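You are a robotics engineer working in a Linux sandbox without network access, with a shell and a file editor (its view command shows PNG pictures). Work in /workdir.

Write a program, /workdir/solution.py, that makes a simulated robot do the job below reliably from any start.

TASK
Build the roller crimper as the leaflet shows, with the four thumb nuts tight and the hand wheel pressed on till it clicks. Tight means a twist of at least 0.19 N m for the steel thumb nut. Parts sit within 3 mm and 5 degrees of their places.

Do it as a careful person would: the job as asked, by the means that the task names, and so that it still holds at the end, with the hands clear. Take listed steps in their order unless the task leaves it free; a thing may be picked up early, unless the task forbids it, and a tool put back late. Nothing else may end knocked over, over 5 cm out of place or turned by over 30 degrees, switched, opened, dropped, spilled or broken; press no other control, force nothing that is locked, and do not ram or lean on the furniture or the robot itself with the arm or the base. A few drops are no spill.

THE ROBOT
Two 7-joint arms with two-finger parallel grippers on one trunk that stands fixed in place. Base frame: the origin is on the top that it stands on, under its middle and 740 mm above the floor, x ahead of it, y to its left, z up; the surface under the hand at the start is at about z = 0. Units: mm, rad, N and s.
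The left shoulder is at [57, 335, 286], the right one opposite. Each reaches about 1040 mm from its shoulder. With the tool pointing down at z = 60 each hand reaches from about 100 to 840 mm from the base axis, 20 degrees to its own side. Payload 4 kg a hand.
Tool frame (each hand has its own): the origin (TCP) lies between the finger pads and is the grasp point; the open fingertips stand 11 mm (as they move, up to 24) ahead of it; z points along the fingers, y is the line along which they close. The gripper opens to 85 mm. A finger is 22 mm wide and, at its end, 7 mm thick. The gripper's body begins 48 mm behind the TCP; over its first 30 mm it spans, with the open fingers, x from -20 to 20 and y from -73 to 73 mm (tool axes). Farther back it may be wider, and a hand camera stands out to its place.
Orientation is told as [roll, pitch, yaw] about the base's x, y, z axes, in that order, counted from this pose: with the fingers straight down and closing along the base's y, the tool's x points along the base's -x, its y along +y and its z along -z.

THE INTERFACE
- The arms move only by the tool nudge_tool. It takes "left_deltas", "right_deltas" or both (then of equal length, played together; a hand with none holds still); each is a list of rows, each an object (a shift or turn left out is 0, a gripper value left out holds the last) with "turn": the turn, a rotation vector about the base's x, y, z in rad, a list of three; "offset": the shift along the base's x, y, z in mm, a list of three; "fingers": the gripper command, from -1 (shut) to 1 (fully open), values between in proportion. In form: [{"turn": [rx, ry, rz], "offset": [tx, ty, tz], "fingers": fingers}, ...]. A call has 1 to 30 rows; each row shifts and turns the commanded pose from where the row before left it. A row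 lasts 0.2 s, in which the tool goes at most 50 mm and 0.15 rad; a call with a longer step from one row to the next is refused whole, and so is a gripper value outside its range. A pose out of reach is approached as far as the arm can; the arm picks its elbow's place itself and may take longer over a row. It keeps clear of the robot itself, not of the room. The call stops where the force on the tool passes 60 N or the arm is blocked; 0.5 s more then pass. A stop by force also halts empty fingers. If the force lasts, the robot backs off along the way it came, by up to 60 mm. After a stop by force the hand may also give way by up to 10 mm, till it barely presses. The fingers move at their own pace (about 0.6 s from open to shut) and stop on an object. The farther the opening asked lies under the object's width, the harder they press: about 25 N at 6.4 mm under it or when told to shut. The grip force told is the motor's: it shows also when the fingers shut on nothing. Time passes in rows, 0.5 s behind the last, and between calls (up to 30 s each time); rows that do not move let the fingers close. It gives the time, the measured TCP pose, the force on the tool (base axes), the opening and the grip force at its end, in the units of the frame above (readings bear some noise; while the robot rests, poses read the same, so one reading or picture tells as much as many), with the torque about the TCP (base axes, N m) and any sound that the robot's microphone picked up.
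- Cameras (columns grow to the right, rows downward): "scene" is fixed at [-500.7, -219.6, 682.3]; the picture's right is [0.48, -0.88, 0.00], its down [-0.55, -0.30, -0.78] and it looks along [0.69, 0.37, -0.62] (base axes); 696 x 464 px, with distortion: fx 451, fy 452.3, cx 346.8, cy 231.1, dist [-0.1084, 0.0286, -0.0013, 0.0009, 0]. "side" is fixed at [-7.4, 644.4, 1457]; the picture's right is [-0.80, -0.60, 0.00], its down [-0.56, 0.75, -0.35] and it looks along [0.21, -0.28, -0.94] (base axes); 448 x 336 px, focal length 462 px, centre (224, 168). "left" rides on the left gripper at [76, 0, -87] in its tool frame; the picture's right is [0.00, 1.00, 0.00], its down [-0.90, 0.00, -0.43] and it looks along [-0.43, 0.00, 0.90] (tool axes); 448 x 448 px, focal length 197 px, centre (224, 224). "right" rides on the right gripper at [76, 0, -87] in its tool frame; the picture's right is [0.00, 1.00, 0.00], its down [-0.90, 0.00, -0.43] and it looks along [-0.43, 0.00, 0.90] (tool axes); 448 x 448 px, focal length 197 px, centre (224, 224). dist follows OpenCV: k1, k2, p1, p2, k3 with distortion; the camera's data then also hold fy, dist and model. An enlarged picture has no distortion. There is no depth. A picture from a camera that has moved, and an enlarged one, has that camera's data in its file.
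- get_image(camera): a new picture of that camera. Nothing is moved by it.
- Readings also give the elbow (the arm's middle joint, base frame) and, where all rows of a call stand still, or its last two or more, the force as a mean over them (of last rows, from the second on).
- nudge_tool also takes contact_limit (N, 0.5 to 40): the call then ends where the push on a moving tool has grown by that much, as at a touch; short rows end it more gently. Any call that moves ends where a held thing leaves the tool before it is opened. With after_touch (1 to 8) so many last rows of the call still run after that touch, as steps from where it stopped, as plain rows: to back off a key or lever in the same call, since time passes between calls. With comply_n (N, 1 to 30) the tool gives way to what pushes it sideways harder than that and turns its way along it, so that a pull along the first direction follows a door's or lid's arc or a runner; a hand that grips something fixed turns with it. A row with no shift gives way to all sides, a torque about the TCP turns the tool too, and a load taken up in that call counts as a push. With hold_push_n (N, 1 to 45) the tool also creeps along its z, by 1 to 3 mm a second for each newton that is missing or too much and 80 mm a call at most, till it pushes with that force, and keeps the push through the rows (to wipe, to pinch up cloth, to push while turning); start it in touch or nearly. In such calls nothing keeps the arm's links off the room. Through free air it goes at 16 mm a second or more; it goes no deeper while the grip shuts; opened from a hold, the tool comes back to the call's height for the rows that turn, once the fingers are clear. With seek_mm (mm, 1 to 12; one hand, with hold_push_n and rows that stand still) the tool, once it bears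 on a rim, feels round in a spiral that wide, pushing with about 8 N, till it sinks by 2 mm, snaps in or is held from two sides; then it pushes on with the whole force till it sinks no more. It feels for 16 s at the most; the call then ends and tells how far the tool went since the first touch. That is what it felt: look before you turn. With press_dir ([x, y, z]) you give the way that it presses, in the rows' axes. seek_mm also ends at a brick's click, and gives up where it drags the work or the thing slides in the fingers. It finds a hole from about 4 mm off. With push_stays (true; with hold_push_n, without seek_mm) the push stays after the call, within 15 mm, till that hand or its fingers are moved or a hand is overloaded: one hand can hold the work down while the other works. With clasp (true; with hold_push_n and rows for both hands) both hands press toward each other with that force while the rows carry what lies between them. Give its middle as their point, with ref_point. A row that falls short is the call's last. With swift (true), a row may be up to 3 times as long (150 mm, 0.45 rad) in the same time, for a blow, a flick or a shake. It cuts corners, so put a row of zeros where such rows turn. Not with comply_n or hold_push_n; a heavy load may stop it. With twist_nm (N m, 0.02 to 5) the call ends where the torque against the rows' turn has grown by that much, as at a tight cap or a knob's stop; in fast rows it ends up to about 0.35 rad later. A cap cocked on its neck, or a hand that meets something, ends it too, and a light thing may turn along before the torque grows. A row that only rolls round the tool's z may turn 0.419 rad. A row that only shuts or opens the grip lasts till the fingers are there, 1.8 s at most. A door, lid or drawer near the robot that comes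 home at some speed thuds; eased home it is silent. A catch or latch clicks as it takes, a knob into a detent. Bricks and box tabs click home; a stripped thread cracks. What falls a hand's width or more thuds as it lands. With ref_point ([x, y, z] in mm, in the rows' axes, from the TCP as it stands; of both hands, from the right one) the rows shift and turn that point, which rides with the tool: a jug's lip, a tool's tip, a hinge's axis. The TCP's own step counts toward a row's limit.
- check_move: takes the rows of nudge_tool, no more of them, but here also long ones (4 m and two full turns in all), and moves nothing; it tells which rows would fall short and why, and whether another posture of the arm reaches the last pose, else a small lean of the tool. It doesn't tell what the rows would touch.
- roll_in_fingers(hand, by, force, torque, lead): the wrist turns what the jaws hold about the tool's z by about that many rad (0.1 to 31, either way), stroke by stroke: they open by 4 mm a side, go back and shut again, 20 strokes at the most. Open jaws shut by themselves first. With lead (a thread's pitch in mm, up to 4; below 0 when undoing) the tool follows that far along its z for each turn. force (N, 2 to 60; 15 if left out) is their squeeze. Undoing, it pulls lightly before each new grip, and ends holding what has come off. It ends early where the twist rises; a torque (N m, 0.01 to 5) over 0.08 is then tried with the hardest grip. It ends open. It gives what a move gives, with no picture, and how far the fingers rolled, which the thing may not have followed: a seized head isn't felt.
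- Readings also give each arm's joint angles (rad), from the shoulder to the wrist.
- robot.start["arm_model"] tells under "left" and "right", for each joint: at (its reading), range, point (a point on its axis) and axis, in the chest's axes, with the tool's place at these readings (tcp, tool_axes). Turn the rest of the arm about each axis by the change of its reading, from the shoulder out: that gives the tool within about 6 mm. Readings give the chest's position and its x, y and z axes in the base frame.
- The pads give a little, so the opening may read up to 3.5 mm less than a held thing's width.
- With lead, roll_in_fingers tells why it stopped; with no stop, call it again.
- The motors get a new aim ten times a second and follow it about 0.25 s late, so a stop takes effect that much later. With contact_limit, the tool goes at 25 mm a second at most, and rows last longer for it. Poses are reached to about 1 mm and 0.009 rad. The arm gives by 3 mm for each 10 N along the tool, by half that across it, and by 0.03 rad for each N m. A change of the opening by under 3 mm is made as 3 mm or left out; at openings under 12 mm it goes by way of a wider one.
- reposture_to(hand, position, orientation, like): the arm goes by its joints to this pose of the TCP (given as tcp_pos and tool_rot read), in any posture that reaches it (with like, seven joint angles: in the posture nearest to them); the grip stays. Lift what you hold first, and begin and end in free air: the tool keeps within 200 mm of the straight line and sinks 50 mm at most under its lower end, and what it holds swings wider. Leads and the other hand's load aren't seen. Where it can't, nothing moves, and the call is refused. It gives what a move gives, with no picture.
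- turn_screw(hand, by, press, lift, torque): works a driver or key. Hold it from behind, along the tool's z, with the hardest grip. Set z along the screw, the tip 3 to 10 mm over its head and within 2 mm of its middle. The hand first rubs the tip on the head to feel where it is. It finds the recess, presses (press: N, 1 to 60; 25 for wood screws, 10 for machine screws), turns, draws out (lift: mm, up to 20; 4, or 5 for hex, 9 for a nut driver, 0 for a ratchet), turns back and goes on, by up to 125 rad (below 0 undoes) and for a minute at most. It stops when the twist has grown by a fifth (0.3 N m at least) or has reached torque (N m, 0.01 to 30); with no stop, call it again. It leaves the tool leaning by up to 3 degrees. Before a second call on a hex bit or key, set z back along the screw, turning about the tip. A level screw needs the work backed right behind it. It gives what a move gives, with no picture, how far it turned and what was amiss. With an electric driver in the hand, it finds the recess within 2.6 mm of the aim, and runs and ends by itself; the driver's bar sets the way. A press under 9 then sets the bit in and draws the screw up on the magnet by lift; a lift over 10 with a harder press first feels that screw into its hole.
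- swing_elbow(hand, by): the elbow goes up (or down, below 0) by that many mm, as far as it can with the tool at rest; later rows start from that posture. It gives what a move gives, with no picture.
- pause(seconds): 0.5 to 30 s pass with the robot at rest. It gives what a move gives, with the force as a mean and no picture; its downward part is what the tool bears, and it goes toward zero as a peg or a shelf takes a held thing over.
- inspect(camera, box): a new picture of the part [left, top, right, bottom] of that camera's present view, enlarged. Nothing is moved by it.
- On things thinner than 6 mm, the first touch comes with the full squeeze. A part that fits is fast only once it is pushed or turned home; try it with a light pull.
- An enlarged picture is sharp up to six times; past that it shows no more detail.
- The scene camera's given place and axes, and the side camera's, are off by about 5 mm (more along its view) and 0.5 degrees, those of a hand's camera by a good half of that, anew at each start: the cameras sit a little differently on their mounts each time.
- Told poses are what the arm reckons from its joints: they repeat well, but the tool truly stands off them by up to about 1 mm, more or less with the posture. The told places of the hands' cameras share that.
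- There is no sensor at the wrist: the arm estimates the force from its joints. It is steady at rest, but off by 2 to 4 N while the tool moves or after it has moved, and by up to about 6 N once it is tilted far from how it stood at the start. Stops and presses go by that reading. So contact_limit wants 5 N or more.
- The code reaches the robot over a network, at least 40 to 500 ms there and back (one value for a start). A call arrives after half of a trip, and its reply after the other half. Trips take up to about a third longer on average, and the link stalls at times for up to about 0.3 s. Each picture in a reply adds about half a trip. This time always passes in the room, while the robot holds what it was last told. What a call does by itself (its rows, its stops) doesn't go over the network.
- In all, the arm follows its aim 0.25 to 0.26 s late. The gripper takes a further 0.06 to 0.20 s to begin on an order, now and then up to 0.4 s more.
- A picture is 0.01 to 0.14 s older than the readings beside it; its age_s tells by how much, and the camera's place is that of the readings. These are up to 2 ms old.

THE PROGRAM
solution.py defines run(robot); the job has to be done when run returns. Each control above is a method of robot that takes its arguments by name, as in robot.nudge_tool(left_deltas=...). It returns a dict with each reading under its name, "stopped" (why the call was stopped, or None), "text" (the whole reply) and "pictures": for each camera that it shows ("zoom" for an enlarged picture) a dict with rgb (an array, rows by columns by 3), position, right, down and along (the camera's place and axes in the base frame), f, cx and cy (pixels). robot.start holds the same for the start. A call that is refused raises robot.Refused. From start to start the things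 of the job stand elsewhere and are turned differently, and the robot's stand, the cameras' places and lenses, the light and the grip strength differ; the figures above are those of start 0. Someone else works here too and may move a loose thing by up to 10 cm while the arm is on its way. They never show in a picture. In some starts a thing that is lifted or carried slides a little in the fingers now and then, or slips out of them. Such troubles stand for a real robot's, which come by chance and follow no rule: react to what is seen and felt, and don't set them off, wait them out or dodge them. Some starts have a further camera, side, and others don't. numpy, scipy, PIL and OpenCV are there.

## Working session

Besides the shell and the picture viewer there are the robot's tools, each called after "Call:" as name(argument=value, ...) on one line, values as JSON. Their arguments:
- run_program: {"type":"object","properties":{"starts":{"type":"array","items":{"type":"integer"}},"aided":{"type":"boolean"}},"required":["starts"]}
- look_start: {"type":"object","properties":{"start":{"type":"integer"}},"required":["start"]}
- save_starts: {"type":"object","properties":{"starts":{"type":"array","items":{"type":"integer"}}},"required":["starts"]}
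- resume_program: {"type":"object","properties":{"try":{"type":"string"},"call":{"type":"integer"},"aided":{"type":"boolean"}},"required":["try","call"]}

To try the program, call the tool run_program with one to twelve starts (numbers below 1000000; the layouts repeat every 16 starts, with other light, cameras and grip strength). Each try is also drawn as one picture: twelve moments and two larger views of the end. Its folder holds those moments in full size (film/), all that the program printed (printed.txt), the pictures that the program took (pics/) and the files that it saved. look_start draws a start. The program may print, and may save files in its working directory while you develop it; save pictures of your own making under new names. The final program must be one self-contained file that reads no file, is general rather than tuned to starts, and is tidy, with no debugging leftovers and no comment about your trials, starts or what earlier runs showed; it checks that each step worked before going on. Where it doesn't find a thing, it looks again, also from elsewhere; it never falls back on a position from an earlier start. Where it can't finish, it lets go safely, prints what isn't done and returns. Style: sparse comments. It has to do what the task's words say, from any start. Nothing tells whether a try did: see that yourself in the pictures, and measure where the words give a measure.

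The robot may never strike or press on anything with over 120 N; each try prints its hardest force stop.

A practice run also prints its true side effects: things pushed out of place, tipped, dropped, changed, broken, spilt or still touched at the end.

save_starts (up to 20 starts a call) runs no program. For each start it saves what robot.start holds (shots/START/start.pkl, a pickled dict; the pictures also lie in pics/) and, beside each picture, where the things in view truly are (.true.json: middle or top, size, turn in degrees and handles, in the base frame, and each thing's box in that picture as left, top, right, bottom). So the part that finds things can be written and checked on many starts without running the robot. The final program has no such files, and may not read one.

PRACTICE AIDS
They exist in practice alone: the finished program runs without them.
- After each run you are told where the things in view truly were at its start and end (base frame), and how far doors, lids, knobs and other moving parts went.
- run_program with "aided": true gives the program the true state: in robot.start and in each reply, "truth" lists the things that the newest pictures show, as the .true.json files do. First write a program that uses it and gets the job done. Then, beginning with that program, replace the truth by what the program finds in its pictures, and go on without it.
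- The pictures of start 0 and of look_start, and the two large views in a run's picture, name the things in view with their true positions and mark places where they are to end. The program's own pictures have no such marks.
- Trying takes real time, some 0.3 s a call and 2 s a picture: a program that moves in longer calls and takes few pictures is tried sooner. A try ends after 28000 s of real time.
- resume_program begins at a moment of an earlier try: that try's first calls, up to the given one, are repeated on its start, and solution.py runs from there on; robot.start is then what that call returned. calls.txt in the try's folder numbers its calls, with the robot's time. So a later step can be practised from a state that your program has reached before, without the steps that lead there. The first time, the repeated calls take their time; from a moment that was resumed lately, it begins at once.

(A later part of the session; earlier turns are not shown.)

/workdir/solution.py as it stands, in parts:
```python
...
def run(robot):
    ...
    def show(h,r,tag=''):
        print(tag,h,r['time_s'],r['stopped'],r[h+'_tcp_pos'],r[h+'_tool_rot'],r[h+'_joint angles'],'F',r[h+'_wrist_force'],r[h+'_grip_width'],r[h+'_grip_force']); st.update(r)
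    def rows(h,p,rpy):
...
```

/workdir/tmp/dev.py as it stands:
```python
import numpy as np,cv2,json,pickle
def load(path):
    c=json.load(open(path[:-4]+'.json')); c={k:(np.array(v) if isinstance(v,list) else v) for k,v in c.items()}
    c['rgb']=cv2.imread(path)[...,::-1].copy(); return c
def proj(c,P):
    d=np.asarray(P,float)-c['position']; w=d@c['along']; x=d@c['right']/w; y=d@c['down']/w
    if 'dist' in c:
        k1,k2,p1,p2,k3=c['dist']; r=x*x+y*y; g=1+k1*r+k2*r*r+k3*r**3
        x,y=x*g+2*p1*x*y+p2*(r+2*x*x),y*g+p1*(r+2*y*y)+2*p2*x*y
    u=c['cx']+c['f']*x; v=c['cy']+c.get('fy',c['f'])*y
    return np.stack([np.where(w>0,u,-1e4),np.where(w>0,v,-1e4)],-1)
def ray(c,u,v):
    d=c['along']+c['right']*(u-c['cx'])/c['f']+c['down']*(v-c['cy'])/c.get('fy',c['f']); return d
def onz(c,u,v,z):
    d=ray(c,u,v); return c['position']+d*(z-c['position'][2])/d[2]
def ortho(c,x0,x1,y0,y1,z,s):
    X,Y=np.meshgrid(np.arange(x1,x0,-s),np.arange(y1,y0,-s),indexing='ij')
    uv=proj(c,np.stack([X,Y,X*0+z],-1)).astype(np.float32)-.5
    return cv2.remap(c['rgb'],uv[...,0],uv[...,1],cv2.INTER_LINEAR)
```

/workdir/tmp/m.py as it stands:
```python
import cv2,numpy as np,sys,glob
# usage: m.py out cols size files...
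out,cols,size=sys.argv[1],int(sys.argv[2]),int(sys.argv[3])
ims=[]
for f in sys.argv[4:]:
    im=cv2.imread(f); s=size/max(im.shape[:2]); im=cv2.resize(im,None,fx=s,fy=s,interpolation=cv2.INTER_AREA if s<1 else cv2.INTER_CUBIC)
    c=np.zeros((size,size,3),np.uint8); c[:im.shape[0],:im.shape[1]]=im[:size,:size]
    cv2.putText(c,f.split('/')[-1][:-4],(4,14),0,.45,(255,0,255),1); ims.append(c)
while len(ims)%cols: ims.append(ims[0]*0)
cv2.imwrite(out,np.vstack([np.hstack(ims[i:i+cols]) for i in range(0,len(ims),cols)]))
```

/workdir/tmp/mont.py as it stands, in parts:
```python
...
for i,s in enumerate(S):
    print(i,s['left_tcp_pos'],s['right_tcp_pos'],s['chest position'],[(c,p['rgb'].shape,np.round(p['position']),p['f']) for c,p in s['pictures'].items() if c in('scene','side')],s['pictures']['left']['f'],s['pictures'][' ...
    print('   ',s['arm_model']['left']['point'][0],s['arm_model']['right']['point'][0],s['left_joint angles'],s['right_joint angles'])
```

```bash
cd /workdir; grep -v "^left_\|^right_\|^chest\|^time_s" runs/005_start1/printed.txt | cut -c1-900 | sed 's/stopped in row \([0-9]*\) (right hand): the force on the tool changed by as much as was asked; the commanded pose now lies on the row.s line, as far along as the tool got/STOP\1/'
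```

```text
CHECK right [300, -100, 200] [0, 0, -1] ['stopped', 'text', 'every row is in reach', 'pictures'] every row is in reach
CHECK right [100, -37, 30] [0, 0, 0] ['stopped', 'text', 'every row is in reach', 'pictures'] every row is in reach
CHECK right [100, -330, 30] [0, 0, 0] ['stopped', 'text', 'right hand would fall short', 'pictures'] right hand would fall short: row 9, 10, 11, 12, 13 (row 9: joint 4 at its end (1 is at the shoulder); short by 32.0 mm and 0.0 rad; no clear posture reaches the last pose from here)
CHECK right [20, 0, 60] [0, 0, 0] ['stopped', 'text', 'right hand would fall short', 'pictures'] right hand would fall short: row 10, 11, 12 (row 10: the arm would meet the robot's body; short by 11.0 mm and 0.0 rad; no clear posture reaches the last pose from here)
CHECK right [511, 430, 269] [0, 0, 0] ['stopped', 'text', 'right hand would fall short', 'pictures'] right hand would fall short: row 8, 9, 10, 11, 12, 13 (row 8: joint 4 at its end (1 is at the shoulder); short by 38.0 mm and 0.0 rad; no clear posture reaches the last pose from here)
CHECK right [372, -54, 327] [0, 0, 2] ['stopped', 'text', 'right hand would fall short', 'pictures'] right hand would fall short: row 15, 16, 17 (row 15: joint 6, 7 at its end (1 is at the shoulder); short by 2.0 mm and 0.07 rad; another posture of the arm reaches the last pose)
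repost right 5.8 None [300.0, -100.1, 199.4] [-0.003, -0.002, -1.567] [1.079, 0.199, 0.379, 2.03, -0.093, 0.934, 0.922] F [0.4, -0.7, 1.7] 85.1 0.0
 0.8870222568511963
repost right 11.1 None [299.7, -99.9, 200.5] [0.0, -0.002, 2.499] [1.824, 0.543, 1.532, 2.051, -0.602, 1.147, -0.663] F [-0.2, -0.7, 0.2] 85.1 0.0
 1.2882540225982666
repost right 16.4 None [330.0, -419.9, 199.7] [0.0, 0.0, -1.571] [1.662, -0.75, 1.351, 2.178, 0.771, 1.271, 0.902] F [-0.7, 0.1, 1.3] 85.1 0.0
 1.2352046966552734
repost right 23.2 None [-200.2, -419.5, 200.0] [-0.003, 0.002, 1.574] [-0.71, -1.021, 1.143, 2.197, 0.883, 1.548, -0.028] F [0.7, -3.2, 0.7] 85.1 0.0
 1.5533218383789062
repost right 29.6 None [330.0, -419.6, 199.9] [0.0, 0.0, -1.571] [-0.333, 0.091, -0.007, 2.15, 0.0, 0.899, 1.895] F [-0.1, -1.7, 1.8] 85.1 0.1
 1.3614177703857422
repost right 34.0 None [299.6, -50.0, 199.9] [-0.003, -0.003, -1.565] [0.654, 0.288, -0.258, 1.906, 0.089, 0.962, 0.623] F [1.0, -2.7, 0.4] 85.1 0.1
 1.0204761028289795
{'offset': [0, 0, -10]}5 right 35.7 None [300.2, -49.6, 149.7] [-0.003, -0.003, -1.565] [0.668, 0.372, -0.248, 1.986, 0.122, 0.803, 0.59] F [-0.8, -0.5, 2.2] 85.1 0.1
{'offset': [0, 0, 10]}5 right 37.3 None [299.5, -50.4, 199.9] [-0.002, -0.002, -1.567] [0.646, 0.286, -0.267, 1.909, 0.091, 0.962, 0.621] F [-0.9, -0.4, -1.0] 85.1 0.1
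repost right 39.1 None [300.0, -100.2, 199.9] [0.001, 0.002, -1.566] [0.864, 0.19, 0.122, 2.028, -0.028, 0.922, 0.848] F [-0.9, 0.9, 0.6] 85.1 0.2
 0.35880208015441895
go right 40.5 None [299.6, -100.2, 59.7] [-0.002, -0.004, -1.573] [0.813, 0.499, 0.068, 2.211, -0.073, 0.436, 0.881] F [-0.4, 0.1, 2.4] 85.1 0.0
{'offset': [0.3, 0, 0]}1 right 41.4 None [300.7, -99.4, 60.3] [0.0, -0.002, -1.573] [0.813, 0.499, 0.068, 2.21, -0.073, 0.438, 0.881] F [-0.8, -0.8, 1.3] 85.1 0.0
{'offset': [0.3, 0, 0]}1 right 42.2 None [300.6, -99.5, 60.2] [0.0, -0.002, -1.573] [0.813, 0.499, 0.068, 2.21, -0.073, 0.438, 0.881] F [-0.8, -0.8, 1.3] 85.1 0.0
{'offset': [0.3, 0, 0]}1 right 43.0 None [300.6, -99.5, 60.3] [0.0, -0.002, -1.573] [0.813, 0.499, 0.068, 2.21, -0.073, 0.438, 0.881] F [-0.8, -0.9, 1.2] 85.1 0.1
{'offset': [-0.3, 0, 0]}1 right 43.9 None [300.6, -99.5, 60.2] [0.0, -0.002, -1.573] [0.813, 0.499, 0.068, 2.21, -0.073, 0.438, 0.881] F [-0.8, -0.9, 1.3] 85.1 0.0
{'offset': [-0.3, 0, 0]}1 right 44.7 None [300.6, -99.5, 60.3] [0.0, -0.002, -1.573] [0.813, 0.499, 0.068, 2.21, -0.073, 0.438, 0.881] F [-0.8, -0.8, 1.2] 85.1 0.0
{'offset': [-0.3, 0, 0]}1 right 45.5 None [300.6, -99.5, 60.2] [0.0, -0.002, -1.573] [0.813, 0.499, 0.068, 2.21, -0.073, 0.438, 0.881] F [-0.8, -0.9, 1.2] 85.1 0.2
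{'offset': [0, 1, 0]}1 right 46.4 None [300.2, -98.0, 60.1] [0.0, -0.002, -1.573] [0.817, 0.499, 0.068, 2.208, -0.073, 0.438, 0.878] F [-0.7, -1.4, 0.7] 85.1 0.0
{'offset': [0, -1, 0]}1 right 47.2 None [300.0, -99.9, 59.8] [0.0, -0.002, -1.573] [0.812, 0.499, 0.066, 2.211, -0.073, 0.435, 0.881] F [-0.1, -0.7, 1.0] 85.1 0.0
{'offset': [0, -1, 0]}1 right 48.0 None [300.0, -101.1, 59.9] [0.0, -0.002, -1.573] [0.81, 0.497, 0.066, 2.215, -0.072, 0.433, 0.883] F [0.1, -0.3, 1.2] 85.1 0.0
{'offset': [0, 0, -0.5]}1 right 48.8 None [300.0, -100.9, 59.9] [0.0, -0.002, -1.573] [0.81, 0.497, 0.066, 2.215, -0.072, 0.433, 0.883] F [0.2, -0.3, 1.2] 85.1 0.0
{'offset': [0, 0, -0.5]}1 right 49.6 None [299.9, -100.7, 58.7] [-0.002, -0.004, -1.573] [0.81, 0.501, 0.066, 2.215, -0.073, 0.429, 0.883] F [0.3, -0.8, 1.8] 85.1 0.0
{'offset': [0, 0, 0]}1 right 50.5 None [300.0, -100.6, 58.9] [0.0, -0.002, -1.573] [0.81, 0.501, 0.066, 2.215, -0.073, 0.429, 0.883] F [0.4, -0.8, 1.8] 85.1 0.0
{'offset': [0, 0, 0]}1 right 51.3 None [300.0, -100.6, 58.9] [0.0, -0.002, -1.573] [0.81, 0.501, 0.066, 2.215, -0.073, 0.429, 0.883] F [0.4, -0.8, 1.8] 85.1 0.0
{'turn': [0, 0, 0.004]}1 right 52.2 None [300.0, -100.7, 58.9] [0.0, -0.002, -1.573] [0.81, 0.501, 0.066, 2.215, -0.073, 0.429, 0.883] F [0.3, -0.8, 1.7] 85.1 0.0
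{'turn': [0, 0, 0.004]}1 right 53.0 None [300.1, -100.7, 58.8] [0.0, -0.002, -1.564] [0.808, 0.501, 0.063, 2.215, -0.07, 0.429, 0.888] F [0.7, -0.6, 1.9] 85.1 0.0
{'turn': [0, 0, -0.004]}1 right 53.8 None [300.0, -100.6, 58.8] [0.0, -0.002, -1.572] [0.81, 0.501, 0.066, 2.215, -0.072, 0.429, 0.883] F [0.4, -0.7, 2.0] 85.1 0.0
{'turn': [0, 0, -0.004]}1 right 54.7 None [300.0, -100.7, 58.8] [0.0, -0.002, -1.572] [0.81, 0.501, 0.066, 2.215, -0.072, 0.429, 0.883] F [0.4, -0.7, 2.0] 85.1 0.1
{'fingers': 1}1 right 55.5 None [300.0, -100.7, 58.8] [0.0, -0.002, -1.572] [0.81, 0.501, 0.066, 2.215, -0.072, 0.429, 0.883] F [0.5, -0.6, 2.0] 85.1 0.0
{'offset': [0, 0, -2.5]}24 right 60.3 STOP21 [299.8, -100.2, 11.0] [0.0, -0.002, -1.572] [0.791, 0.637, 0.038, 2.241, -0.079, 0.267, 0.887] F [-1.1, -0.9, 3.1] 85.1 0.2
right joints allow a turn about the tool's z of: [5.061, -3.491]
STOP21
pause right 61.5 None [299.9, -100.1, 11.0] [0.0, -0.002, -1.572] [0.789, 0.637, 0.038, 2.241, -0.079, 0.267, 0.887] F [-1.1, -1.0, 2.9] 85.1 0.1
{'offset': [0, 0, 0]}1 right 62.3 None [299.9, -100.1, 11.0] [0.0, -0.002, -1.572] [0.789, 0.637, 0.038, 2.241, -0.079, 0.267, 0.887] F [-1.0, -0.9, 2.8] 85.1 0.3
{'offset': [0, 0, 20]}1 right 63.1 None [299.8, -100.4, 31.0] [0.0, -0.002, -1.572] [0.794, 0.578, 0.045, 2.234, -0.072, 0.332, 0.88] F [-0.8, -0.2, 0.3] 85.1 0.0
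{'fingers': 0.5}1 right 64.3 None [299.9, -100.3, 30.8] [0.0, -0.002, -1.572] [0.794, 0.579, 0.045, 2.234, -0.072, 0.332, 0.88] F [-0.8, -0.1, 0.5] 64.0 0.0
{'offset': [0, 0, -2.5]}24 right 66.4 STOP7 [299.6, -101.1, 18.1] [0.0, -0.002, -1.572] [0.787, 0.616, 0.038, 2.241, -0.072, 0.286, 0.881] F [-0.9, 0.0, 3.2] 64.4 0.5
pause right 67.5 None [299.7, -101.1, 18.1] [0.0, -0.002, -1.572] [0.787, 0.616, 0.038, 2.241, -0.072, 0.288, 0.881] F [-0.9, 0.0, 3.0] 64.4 0.0
{'offset': [0, 0, 0]}1 right 68.3 None [299.7, -101.1, 18.1] [0.0, -0.002, -1.572] [0.787, 0.616, 0.038, 2.241, -0.072, 0.288, 0.881] F [-0.8, -0.1, 3.0] 64.4 0.0
{'offset': [0, 0, 20]}1 right 69.2 None [299.7, -101.3, 38.1] [0.002, 0.0, -1.572] [0.792, 0.559, 0.044, 2.232, -0.065, 0.353, 0.873] F [0.1, -0.1, -0.4] 64.0 0.1
{'fingers': 0}1 right 70.2 None [299.5, -101.2, 38.2] [0.0, -0.002, -1.574] [0.794, 0.559, 0.044, 2.231, -0.065, 0.354, 0.873] F [-0.1, -0.2, -0.2] 41.9 0.0
{'offset': [0, 0, -2.5]}24 right 72.5 STOP8 [299.8, -100.6, 22.4] [0.0, -0.002, -1.574] [0.787, 0.604, 0.037, 2.238, -0.065, 0.302, 0.873] F [-0.2, -1.5, 2.9] 41.9 0.0
pause right 73.6 None [299.9, -100.6, 22.4] [0.0, -0.002, -1.574] [0.787, 0.604, 0.037, 2.238, -0.065, 0.304, 0.873] F [-0.1, -1.4, 2.6] 41.9 0.0
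{'offset': [0, 0, 0]}1 right 74.5 None [299.9, -100.6, 22.4] [0.0, -0.002, -1.574] [0.787, 0.604, 0.037, 2.238, -0.065, 0.304, 0.873] F [-0.1, -1.3, 2.6] 41.9 0.0
{'offset': [0, 0, 20]}1 right 75.4 None [299.5, -101.0, 42.1] [0.002, 0.0, -1.573] [0.792, 0.546, 0.042, 2.229, -0.058, 0.367, 0.866] F [0.5, -1.7, -0.6] 41.9 0.1
{'fingers': -0.3}1 right 76.4 None [299.7, -100.7, 41.9] [0.0, -0.002, -1.573] [0.792, 0.546, 0.042, 2.227, -0.058, 0.368, 0.866] F [0.2, -1.7, -0.3] 30.0 0.1
{'offset': [0, 0, -2.5]}24 right 78.9 STOP9 [300.1, -100.8, 23.5] [0.0, -0.002, -1.574] [0.784, 0.6, 0.033, 2.238, -0.058, 0.305, 0.867] F [-0.9, -1.4, 2.8] 30.0 0.0
pause right 80.0 None [300.2, -100.7, 23.5] [0.0, -0.002, -1.574] [0.785, 0.6, 0.033, 2.238, -0.058, 0.305, 0.867] F [-0.8, -1.3, 2.4] 30.0 0.0
{'offset': [0, 0, 0]}1 right 80.8 None [300.2, -100.7, 23.5] [0.0, -0.002, -1.574] [0.785, 0.6, 0.033, 2.238, -0.058, 0.305, 0.867] F [-0.8, -1.3, 2.5] 30.0 0.2
{'offset': [0, 0, 20]}1 right 81.7 None [299.9, -101.1, 43.5] [0.002, 0.0, -1.573] [0.789, 0.541, 0.038, 2.229, -0.051, 0.37, 0.86] F [-0.1, -1.2, -0.9] 30.0 0.1
{'fingers': -0.6}1 right 82.7 None [300.0, -100.8, 43.7] [0.002, 0.0, -1.573] [0.789, 0.541, 0.038, 2.227, -0.051, 0.374, 0.86] F [0.3, -1.2, -0.9] 17.2 0.1
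{'offset': [0, 0, -2.5]}24 right 85.2 STOP10 [300.2, -100.5, 24.5] [0.002, 0.0, -1.573] [0.782, 0.599, 0.03, 2.236, -0.051, 0.307, 0.86] F [-0.5, -1.2, 2.3] 17.2 0.0
pause right 86.4 None [300.2, -100.4, 24.5] [0.002, 0.0, -1.573] [0.782, 0.599, 0.03, 2.236, -0.051, 0.307, 0.86] F [-0.6, -1.2, 1.9] 17.2 0.2
{'offset': [0, 0, 0]}1 right 87.2 None [300.2, -100.4, 24.5] [0.002, 0.0, -1.573] [0.782, 0.599, 0.03, 2.236, -0.051, 0.307, 0.86] F [-0.5, -1.1, 1.8] 17.2 0.0
{'offset': [0, 0, 20]}1 right 88.0 None [300.1, -100.4, 44.7] [0.002, 0.0, -1.573] [0.785, 0.539, 0.033, 2.227, -0.044, 0.374, 0.853] F [0.0, -1.8, -1.6] 17.2 0.1
{'fingers': -1}1 right 89.1 None [300.2, -100.4, 44.5] [0.002, 0.0, -1.573] [0.785, 0.541, 0.035, 2.227, -0.044, 0.375, 0.853] F [0.0, -1.8, -1.7] 0.0 25.4
{'offset': [0, 0, -2.5]}24 right 91.7 STOP10 [299.9, -101.2, 24.0] [0.002, 0.0, -1.573] [0.778, 0.599, 0.026, 2.239, -0.044, 0.304, 0.853] F [-0.7, -0.1, 3.0] 0.0 25.0
pause right 92.8 None [299.9, -101.2, 24.0] [0.002, 0.0, -1.573] [0.778, 0.599, 0.026, 2.239, -0.044, 0.304, 0.853] F [-0.8, -0.2, 2.7] 0.0 25.9
{'offset': [0, 0, 0]}1 right 93.6 None [299.9, -101.2, 24.0] [0.002, 0.0, -1.573] [0.778, 0.599, 0.026, 2.239, -0.044, 0.304, 0.853] F [-0.8, -0.2, 2.7] 0.0 26.3
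{'offset': [0, 0, 20]}1 right 94.4 None [299.5, -100.5, 43.7] [0.002, 0.0, -1.573] [0.784, 0.541, 0.03, 2.229, -0.038, 0.37, 0.846] F [-0.3, -0.4, -0.1] 0.0 25.6
go right 95.6 None [350.4, -70.4, 50.2] [-0.002, -0.002, -1.574] [0.744, 0.595, 0.024, 2.035, -0.026, 0.513, 0.867] F [-1.2, -1.9, 0.7] 0.0 25.5
go right 96.5 None [349.8, -70.3, 26.8] [-0.002, -0.003, -1.564] [0.742, 0.651, 0.019, 2.047, -0.023, 0.447, 0.869] F [-0.5, -1.4, 1.3] 0.0 25.5
{'offset': [0, 2, 0]}25 right 100.7 STOP18 [350.7, -47.6, 30.5] [0.007, 0.07, -1.559] [0.698, 0.646, -0.045, 2.046, -0.052, 0.4, 0.895] F [-0.9, -1.3, 1.3] 0.0 25.3
right joints allow a turn about the tool's z of: [5.061, -3.316]
STOP18
{'offset': [0, -20, 0]}1 right 101.5 None [350.6, -66.8, 29.5] [0.005, 0.061, -1.559] [0.663, 0.635, -0.049, 2.084, -0.04, 0.38, 0.92] F [-0.2, 0.6, 0.8] 0.0 25.6
{'offset': [0, 0, 40]}3 right 102.8 None [350.8, -67.6, 150.3] [0.008, 0.063, -1.561] [0.648, 0.372, -0.063, 1.97, -0.028, 0.752, 0.894] F [0.3, -1.1, 0.9] 0.0 26.2
```

```bash
cd /workdir; mkdir -p src; cat > tmp/kin.py <<'E'
import numpy as np, cv2, pickle
from scipy.spatial.transform import Rotation
DOWN=np.diag([-1.,1,-1])
def rz(a): c,s=np.cos(a),np.sin(a); return np.array([[c,-s,0],[s,c,0],[0,0,1.]])
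def ry(a): c,s=np.cos(a),np.sin(a); return np.array([[c,0,s],[0,1.,0],[-s,0,c]])
SH={'left':np.array([60,330,285.8]),'right':np.array([60,-330,285.8])}
U,F,H=420.8,314.3,309.5
def ik(h,p,R):
    w=p-H*R[:,2]-SH[h]; a=np.arctan2(w[1],w[0]); r=np.hypot(w[0],w[1]); d=np.hypot(r,w[2])
    q4=np.arccos((d*d-U*U-F*F)/(2*U*F)); q2=np.arctan2(r,w[2])-np.arctan2(F*np.sin(q4),U+F*np.cos(q4))
    M=(rz(a)@ry(q2+q4)).T@R
    q6=np.arccos(M[2,2]); q5=np.arctan2(M[1,2],M[0,2]); q7=np.arctan2(-M[2,1],M[2,0])
    return np.array([a,q2,0,q4,q5,q6,q7])
def fk(h,q):
    A=rz(q[0])@ry(q[1]); B=A@rz(q[2])@ry(q[3]); R=B@rz(q[4])@ry(q[5])@rz(q[6]+np.pi)
    return SH[h]+U*A[:,2]+F*B[:,2]+H*R[:,2],R
if __name__=='__main__':
  import itertools
  for h in SH:
    best=[]
    for sg in itertools.product((1,-1),repeat=4):
      for off in (0,np.pi):
        e=[]
        for i in range(16):
            s=pickle.load(open(f'shots/{i}/start.pkl','rb'))
            q=np.array(s[h+'_joint angles']); q[::2]*=sg; q[6]+=off
            p,R=fk(h,q); e.append([*(p-s[h+'_tcp_pos']),np.linalg.norm(Rotation.from_matrix(R@DOWN.T).as_rotvec())])
        e=np.array(e); best.append((np.abs(e).mean(0)@[1,1,1,100],sg,off,np.abs(e).max(0).round(2)))
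    print(h,sorted(best,key=lambda b:b[0])[0])
  for i in range(0,16,3):
    s=pickle.load(open(f'shots/{i}/start.pkl','rb'))
    for h in SH:
        c=s['pictures'][h]; R=Rotation.from_euler('xyz',s[h+'_tool_rot']).as_matrix()@DOWN
        print(i,h,(R.T@(c['position']-s[h+'_tcp_pos'])).round(1),(R.T@c['along']).round(4),(R.T@c['right']).round(4))
E
python3 tmp/kin.py
```

```text
left (np.float64(12.998253006204813), (-1, 1, 1, 1), 0, array([1.609e+01, 1.288e+01, 8.450e+00, 1.000e-02]))
right (np.float64(10.3985072298081), (1, -1, -1, -1), 0, array([12.87,  2.16,  6.46,  0.  ]))
0 left [ 76.4  -1.1 -86.1] [-4.306e-01  7.000e-04  9.025e-01] [1.5e-03 1.0e+00 1.0e-04]
0 right [ 76.5  -1.  -87.4] [-4.304e-01 -6.000e-04  9.027e-01] [0.0012 1.     0.0012]
3 left [ 76.6  -0.5 -86.2] [-0.4302 -0.0015  0.9028] [-6.0e-04  1.0e+00  1.4e-03]
3 right [ 76.9  -0.3 -87.5] [-0.4302 -0.0022  0.9028] [-0.0015  1.      0.0017]
6 left [ 76.6  -0.7 -86.2] [-4.291e-01  3.000e-04  9.033e-01] [1.e-03 1.e+00 2.e-04]
6 right [ 76.5  -0.4 -87.5] [-0.4293  0.0013  0.9032] [-2.0e-04  1.0e+00 -1.6e-03]
9 left [ 78.2  -0.1 -85.6] [-4.295e-01 -9.000e-04  9.031e-01] [-1.4e-03  1.0e+00  3.0e-04]
9 right [ 76.8   0.1 -87.3] [-4.300e-01 -6.000e-04  9.028e-01] [-1.3e-03  1.0e+00  1.0e-04]
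12 left [ 77.3  -0.3 -86.1] [-0.4306 -0.0012  0.9026] [-8.e-04  1.e+00  1.e-03]
12 right [ 77.   -0.2 -87.4] [-4.311e-01  1.000e-04  9.024e-01] [-1.3e-03  1.0e+00 -8.0e-04]
15 left [ 77.2   0.1 -85.9] [-4.296e-01  6.000e-04  9.031e-01] [-8.0e-04  1.0e+00 -1.1e-03]
15 right [ 76.9   0.2 -87.7] [-4.301e-01 -6.000e-04  9.028e-01] [-0.0016  1.      0.    ]
```

```bash
cd /workdir; cat > tmp/devbot.py <<'E'
import numpy as np, cv2, pickle
from scipy.spatial.transform import Rotation
DOWN=np.diag([-1.,1,-1])
def rz(a): c,s=np.cos(a),np.sin(a); return np.array([[c,-s,0],[s,c,0],[0,0,1.]])
def ry(a): c,s=np.cos(a),np.sin(a); return np.array([[c,0,s],[0,1.,0],[-s,0,c]])
SH={'left':np.array([60,330,285.8]),'right':np.array([60,-330,285.8])}
SG={'left':np.array([-1,1,1,1,1,1,1]),'right':np.array([1,1,-1,1,-1,1,-1])}
U,F,H=420.8,314.3,309.5
def ik(h,p,R):
    w=p-H*R[:,2]-SH[h]; a=np.arctan2(w[1],w[0]); r=np.hypot(w[0],w[1]); d=np.hypot(r,w[2])
    q4=np.arccos((d*d-U*U-F*F)/(2*U*F)); q2=np.arctan2(r,w[2])-np.arctan2(F*np.sin(q4),U+F*np.cos(q4))
    M=(rz(a)@ry(q2+q4)).T@R
    q6=np.arccos(M[2,2]); q5=np.arctan2(M[1,2],M[0,2]); q7=np.arctan2(-M[2,1],M[2,0])
    return np.array([a,q2,0,q4,q5,q6,q7])
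def fk(h,q):
    A=rz(q[0])@ry(q[1]); B=A@rz(q[2])@ry(q[3]); R=B@rz(q[4])@ry(q[5])@rz(q[6]+np.pi)
    return SH[h]+U*A[:,2]+F*B[:,2]+H*R[:,2],R
class Bot:
    def __init__(s,robot): s.r=robot; s.st=dict(robot.start); s.log=[]
    def pose(s,h): return np.array(s.st[h+'_tcp_pos']),Rotation.from_euler('xyz',s.st[h+'_tool_rot']).as_matrix()@DOWN
    def show(s,h,r,tag=''):
        s.st.update(r); print(tag,h,r['time_s'],(r['stopped'] or '')[:60],r[h+'_tcp_pos'],r[h+'_tool_rot'],r[h+'_joint angles'],'F',r[h+'_wrist_force'],r[h+'_grip_width'],r[h+'_grip_force']); return r
    def nd(s,h,rows,**k): return s.show(h,s.r.nudge_tool(**{h+'_deltas':rows},**k))
    def go(s,h,p,R):
        if np.isscalar(R): R=rz(R)@DOWN
        p=np.array(p,float); a=ik(h,*s.pose(h)); b=ik(h,p,R)
        for n in range(1,90):
            P=[fk(h,a+(b-a)*i/n) for i in range(n+1)]
            rows=[dict(offset=list(B[0]-A[0]),turn=list(Rotation.from_matrix(B[1]@A[1].T).as_rotvec())) for A,B in zip(P,P[1:])]
            if max(np.linalg.norm(r['offset']) for r in rows)<45 and max(np.linalg.norm(r['turn']) for r in rows)<.145: break
        for i in range(0,len(rows),30): r=s.nd(h,rows[i:i+30])
        return r
    def rp(s,h,p,R):
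        if np.isscalar(R): R=rz(R)@DOWN
        p=np.array(p,float)
        return s.show(h,s.r.reposture_to(hand=h,position=list(p),orientation=list(Rotation.from_matrix(R@DOWN).as_euler('xyz')),like=list(ik(h,p,R)*SG[h])),'rp')
    def zoom(s,cam,P,half,tag=''):
        if cam in SH:
            p,R=s.pose(cam); c=dict(position=p+R@[76.5,0,-87],right=R[:,1],down=R@[-.903,0,-.43],along=R@[-.43,0,.903],f=196.6,cx=224,cy=224); W=Hh=448
        else: c=s.r.start['pictures'][cam]; Hh,W=c['rgb'].shape[:2]
        d=np.array(P)-c['position']; w=d@c['along']
        u=c['cx']+c['f']*(d@c['right'])/w; v=c['cy']+c['f']*(d@c['down'])/w
        k=min(max(37,half*c['f']/w),Hh/2); u=np.clip(u,k,W-k); v=np.clip(v,k,Hh-k)
        r=s.r.inspect(camera=cam,box=[int(u-k),int(v-k),int(u+k),int(v+k)])
        z=r['pictures']['zoom']; s.log.append(dict(z,cam=cam,tag=tag,st={k:v for k,v in s.st.items() if k.startswith(('left','right'))})); return z
    def save(s): pickle.dump(s.log,open('log.pkl','wb'))
E
cp tmp/devbot.py solution.py; cat >> solution.py <<'E'
def run(robot):
    b=Bot(robot); C=np.array([325,95,8.])
    for h,park in (('right',[150,-650,330]),('left',[150,650,330])):
        b.rp(h,SH[h]*[1,1,0]+[330,0,330],1.57 if h=='left' else -1.57)
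        b.go(h,park,-2.5 if h=='left' else 2.5)
    for h,park,a in (('right',[150,-650,330],1.0),('left',[150,650,330],-.72)):
        for d,sp in (([0,0,200],.6),([0,0,200],2.2),([0,0,200],4.0),([0,0,200],5.6),([-50,60,260],4.7),([30,-60,170],1.57)):
            b.go(h,C*[1,1,0]+d,a+sp)
            b.zoom(h,C,170,'plate')
            if d[2]==200:
                for e in (-1,1): b.zoom(h,C+[0,e*110,50],85,'end')
        b.go(h,park,-2.5 if h=='left' else 2.5)
    cam=robot.start['pictures']['scene']['position']; P=np.array([380,-330,300.]); a=np.arctan2(*(P-cam)[1::-1])
    b.go('right',P,a)
    for f in (1,0,-.5,-1):
        b.nd('right',[dict(fingers=f)]); b.zoom('scene',P+[0,0,50],100,'front')
    b.zoom('scene',P+[0,0,150],200,'front')
    b.go('right',P,a+1.57)
    b.zoom('scene',P+[0,0,50],110,'side');b.zoom('scene',P+[0,0,150],200,'side')
    b.save()
E
```

```text
(no output)
```

Call:
run_program(starts=[5])

```text
start 5: the program ran to its end; ended at 100 s after 59 calls; force stops 0; side effects: none; picture: runs/006_start5/film.png
truly, at the start (base frame, mm): lower bearing block middle [379.0, -390.0, 13.0], turned 11.0 degrees; lower bearing block middle [334.0, -283.0, 13.0], turned 160.0 degrees; plain roller middle [372.0, 334.0, 23.0], turned -93.0 degrees; double bearing block middle [206.0, -332.0, 15.0], turned -83.0 degrees; double bearing block middle [514.0, -276.0, 15.0], turned 68.0 degrees; drive roller middle [364.0, 437.0, 23.0], turned -91.0 degrees; bearing cap middle [212.0, -92.0, 14.0], turned -96.0 degrees; bearing cap middle [637.0, -128.0, 14.0], turned -29.0 degrees; spring bush middle [487.0, 93.0, 8.0], turned 14.0 degrees; spring bush middle [426.0, -98.0, 8.0], turned -167.0 degrees; spring bush middle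 [461.0, -72.0, 8.0], turned 76.0 degrees; spring bush middle [248.0, -226.0, 8.0], turned 108.0 degrees; feed table middle [368.0, 492.0, 20.0], turned 0.0 degrees; depth stop middle [392.0, 624.0, 26.0], turned 114.0 degrees; steel thumb nut middle [240.0, 54.0, 7.0], turned 174.0 degrees; steel thumb nut middle [370.0, -149.0, 7.0], turned 148.0 degrees
truly, at the end (base frame, mm): lower bearing block middle [379.0, -390.0, 13.0], turned 11.0 degrees; lower bearing block middle [334.0, -283.0, 13.0], turned 160.0 degrees; plain roller middle [372.0, 334.0, 23.0], turned -93.0 degrees; double bearing block middle [206.0, -332.0, 15.0], turned -83.0 degrees; double bearing block middle [514.0, -276.0, 15.0], turned 68.0 degrees; drive roller middle [364.0, 437.0, 23.0], turned -91.0 degrees; bearing cap middle [212.0, -92.0, 14.0], turned -96.0 degrees; bearing cap middle [637.0, -128.0, 14.0], turned -29.0 degrees; spring bush middle [487.0, 93.0, 8.0], turned 14.0 degrees; spring bush middle [426.0, -98.0, 8.0], turned -167.0 degrees; spring bush middle [461.0, -72.0, 8.0], turned 76.0 degrees; spring bush middle [248.0, -226.0, 8.0], turned 108.0 degrees; feed table middle [368.0, 492.0, 20.0], turned 0.0 degrees; depth stop middle [392.0, 624.0, 26.0], turned 114.0 degrees; steel thumb nut middle [240.0, 54.0, 7.0], turned 174.0 degrees; steel thumb nut middle [370.0, -149.0, 7.0], turned 148.0 degrees
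 -1.1] 85.1 0.0
 right 32.0  [325.7, 95.5, 200.4] [0.0, -0.003, -1.281] [0.654, 0.627, -0.606, 1.454, 0.372, 1.178, 0.546] F [-0.4, -1.0, -0.4] 85.1 0.1
 right 36.2  [324.8, 95.1, 200.1] [0.006, 0.005, 0.32] [0.471, 0.757, -0.997, 1.45, 0.639, 1.281, 1.939] F [-1.2, -1.5, -0.9] 85.1 0.1
 right 39.4  [275.0, 154.6, 260.8] [-0.004, 0.0, -0.586] [0.764, 0.679, -0.763, 1.215, 0.454, 1.419, 1.075] F [-1.1, -2.1, -1.4] 85.1 0.1
 right 44.9  [354.4, 35.3, 169.0] [-0.002, -0.003, 2.571] [0.89, 0.513, 0.003, 1.642, -0.005, 0.984, -1.456] F [-1.0, 0.3, 0.0] 85.1 0.0
 right 51.6  [151.5, -650.3, 330.4] [0.005, 0.002, 2.501] [-0.773, 0.051, 0.555, 1.74, -0.024, 1.356, 0.691] F [-0.9, -1.0, 0.8] 85.1 0.1
 left 57.7  [324.1, 95.1, 199.9] [0.005, 0.002, -0.122] [0.25, 0.298, -0.597, 1.943, 0.206, 0.963, 2.318] F [-1.8, 2.3, -0.8] 85.1 0.1
 left 61.9  [325.6, 95.1, 199.9] [-0.004, -0.005, 1.489] [0.492, 0.258, -0.286, 1.95, 0.096, 0.946, 0.827] F [-2.7, 0.8, 1.7] 85.1 0.1
 left 66.2  [325.7, 94.8, 199.8] [0.001, 0.002, -3.006] [0.735, 0.239, 0.016, 1.962, -0.003, 0.937, -0.853] F [-0.7, 0.6, 1.6] 85.1 0.0
 left 70.3  [324.8, 94.9, 200.4] [-0.007, 0.0, -1.407] [0.946, 0.241, 0.279, 1.963, -0.089, 0.951, -2.358] F [-0.3, 2.8, -0.1] 85.1 0.0
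 left 73.4  [274.8, 155.2, 259.5] [0.007, 0.005, -2.302] [0.878, -0.024, 0.188, 2.047, 0.01, 1.112, -1.532] F [-0.6, 1.4, -0.5] 85.1 0.1
 left 78.9  [355.2, 34.2, 170.7] [0.002, -0.005, 0.847] [0.658, 0.422, -0.178, 1.805, 0.098, 0.923, 1.415] F [-0.3, 2.5, 1.6] 85.1 0.1
 left 84.9  [150.6, 650.8, 329.9] [-0.005, 0.003, -2.501] [-0.534, 0.052, 0.815, 1.747, -0.037, 1.353, 0.716] F [-0.5, 1.7, 2.1] 85.1 0.0
 right 88.6  [379.4, -330.1, 299.4] [-0.003, -0.002, 1.122] [0.0, 0.045, 0.003, 1.84, 0.0, 1.251, -2.016] F [-1.1, -2.1, 0.0] 85.1 0.0
 right 89.5  [379.6, -330.1, 300.3] [-0.003, -0.004, 1.122] [-0.002, 0.045, 0.003, 1.838, -0.002, 1.255, -2.014] F [-1.2, -2.1, -0.7] 85.1 0.0
 right 91.7  [379.6, -330.1, 300.2] [-0.003, -0.004, 1.122] [-0.002, 0.045, 0.003, 1.838, -0.002, 1.255, -2.014] F [-1.2, -2.2, -0.7] 42.4 0.0
 right 93.2  [379.6, -330.1, 300.2] [-0.003, -0.004, 1.122] [-0.002, 0.045, 0.003, 1.838, -0.002, 1.255, -2.014] F [-1.2, -2.1, -0.7] 21.3 0.0
 right 94.6  [379.6, -330.1, 300.2] [-0.003, -0.004, 1.122] [-0.002, 0.045, 0.003, 1.838, -0.002, 1.255, -2.014] F [-1.2, -2.0, -0.6] 0.0 23.7
 right 99.0  [378.4, -329.9, 300.2] [-0.005, 0.0, 2.698] [-0.049, 0.045, -0.044, 1.836, -0.002, 1.257, -0.436] F [-0.7, -0.8, 0.0] 0.0 23.6
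```

```bash
cd /workdir; ls runs/006_start5; cd runs/006_start5/pics;  Z=($(ls *zoom.png)); echo ${#Z[@]}; python3 /workdir/tmp/m.py /workdir/tmp/a.png 5 300 ${Z[@]:0:14}; python3 /workdir/tmp/m.py /workdir/tmp/b.png 4 448 ${Z[@]:28:7}; cd ..; python3 -c "
import pickle,numpy as np
from scipy.spatial.transform import Rotation
for z in pickle.load(open('log.pkl','rb')):
    h=z['cam']
    if z['tag']=='plate':
        s=z['st']; R=Rotation.from_euler('xyz',s[h+'_tool_rot']).as_matrix()@np.diag([-1,1,-1])
        print(h,(R.T@(z['position']-s[h+'_tcp_pos'])).round(1),(R.T@z['along']).round(4),(R.T@z['right']).round(4),z['rgb'].shape,z['f'])
print(z['rgb'].shape,z.keys())
"
```

```text
calls.txt
film
film.png
log.pkl
pics
printed.txt
solution.py
35
right [ 76.3   0.5 -87.4] [-4.308e-01 -9.000e-04  9.024e-01] [-2.3e-03  1.0e+00 -3.0e-04] (448, 448, 3) 376.4
right [ 75.7  -0.3 -87.4] [-4.301e-01 -2.000e-04  9.028e-01] [-1.2e-03  1.0e+00 -4.0e-04] (448, 448, 3) 373.2
right [ 76.5  -0.1 -87. ] [-0.4306 -0.0018  0.9026] [-3.7e-03  1.0e+00  1.0e-04] (448, 448, 3) 376.4
right [ 76.6   0.7 -87.5] [-0.4299 -0.0035  0.903 ] [-0.004   1.      0.0019] (448, 448, 3) 374.8
right [ 77.3  -0.5 -87.1] [-4.311e-01  2.000e-04  9.023e-01] [-3.e-04  1.e+00 -4.e-04] (448, 448, 3) 492.0
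right [ 75.7   0.1 -87.5] [-4.295e-01  1.000e-04  9.031e-01] [-1.e-03  1.e+00 -6.e-04] (448, 448, 3) 370.0
left [ 76.8   0.1 -86.3] [-0.4301 -0.0021  0.9027] [8.0e-04 1.0e+00 2.7e-03] (448, 448, 3) 376.4
left [ 76.7   0.7 -86.8] [-0.4294 -0.0015  0.9031] [-3.8000e-03  1.0001e+00 -3.0000e-04] (448, 448, 3) 374.8
left [ 75.6  -0.  -86.7] [-4.295e-01 -1.000e-04  9.030e-01] [-0.0033  1.     -0.0014] (448, 448, 3) 376.4
left [ 76.3  -0.7 -86.1] [-0.4309 -0.0016  0.9024] [-2.8e-03  1.0e+00  4.0e-04] (448, 448, 3) 374.8
left [ 75.6  -0.2 -86.3] [-4.296e-01 -8.000e-04  9.030e-01] [-0.e+00  1.e+00  9.e-04] (448, 448, 3) 454.0
left [ 76.8   0.5 -86.1] [-4.308e-01 -8.000e-04  9.025e-01] [-4.0000e-04  1.0001e+00  7.0000e-04] (448, 448, 3) 355.1
(460, 696, 3) dict_keys(['position', 'right', 'down', 'along', 'f', 'cx', 'cy', 'age_s', 'rgb', 'cam', 'tag', 'st'])
```

View /workdir/tmp/a.png

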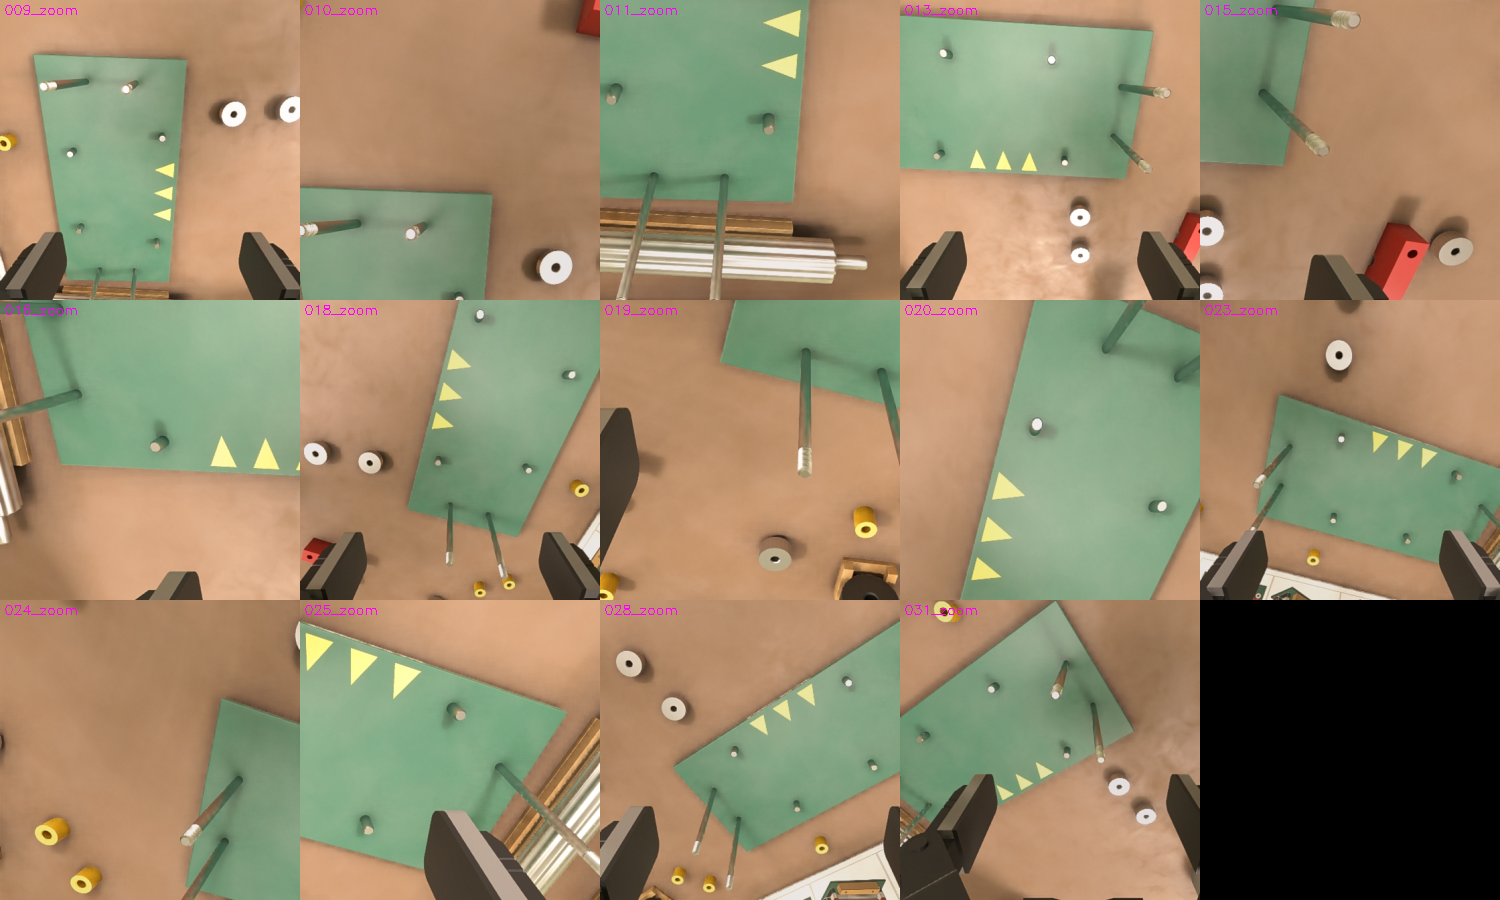

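View /workdir/tmp/b.png

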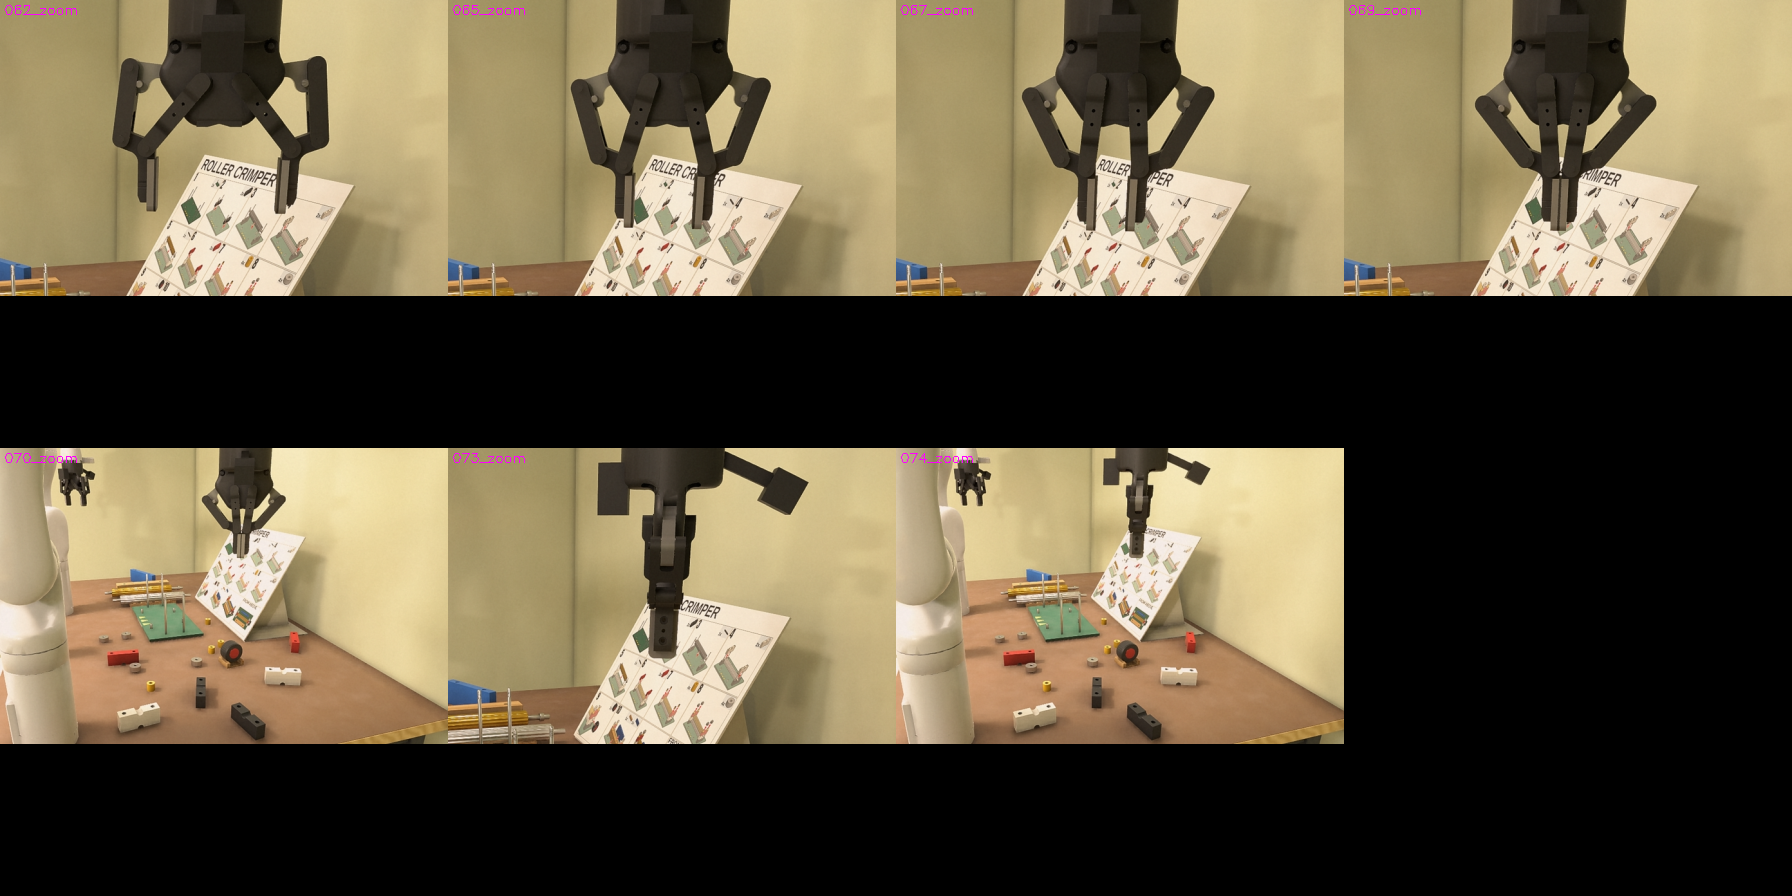

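```bash
cd /workdir; cat > tmp/g.py <<'E'
import sys; sys.path.insert(0,'tmp')
from dev import *
from scipy.spatial.transform import Rotation
L=pickle.load(open('runs/006_start5/log.pkl','rb'))[28:]
out=[]
for i in (0,1,2,5):
    z=L[i]; s=z['st']; R=Rotation.from_euler('xyz',s['right_tool_rot']).as_matrix()@np.diag([-1,1,-1]); p=np.array(s['right_tcp_pos'])
    k=3
    A,B=np.meshgrid(np.arange(-80,110 if i==5 else 80,1/k),np.arange(-140,40,1/k))
    P=p+A[...,None]*R[:,0 if i==5 else 1]+B[...,None]*R[:,2]
    uv=proj(z,P).astype(np.float32)-.5
    im=cv2.remap(z['rgb'],uv[...,0],uv[...,1],cv2.INTER_LINEAR)
    im=(255*(im/255.)**.6).astype(np.uint8)
    for a in range(-80,110,20):
        cv2.line(im,((a+80)*k,0),((a+80)*k,999),(0,0,255) if a else (255,0,0),1); cv2.putText(im,str(a),((a+80)*k+2,535),0,.4,(255,0,0))
    for b in range(-140,40,20):
        cv2.line(im,(0,(b+140)*k),(999,(b+140)*k),(0,0,255) if b else (255,0,0),1); cv2.putText(im,str(b),(0,(b+140)*k-2),0,.4,(255,0,0))
    out.append(im)
cv2.imwrite('tmp/a.png',np.hstack(out)[...,::-1])
E
python3 tmp/g.py
```

```text
(no output)
```

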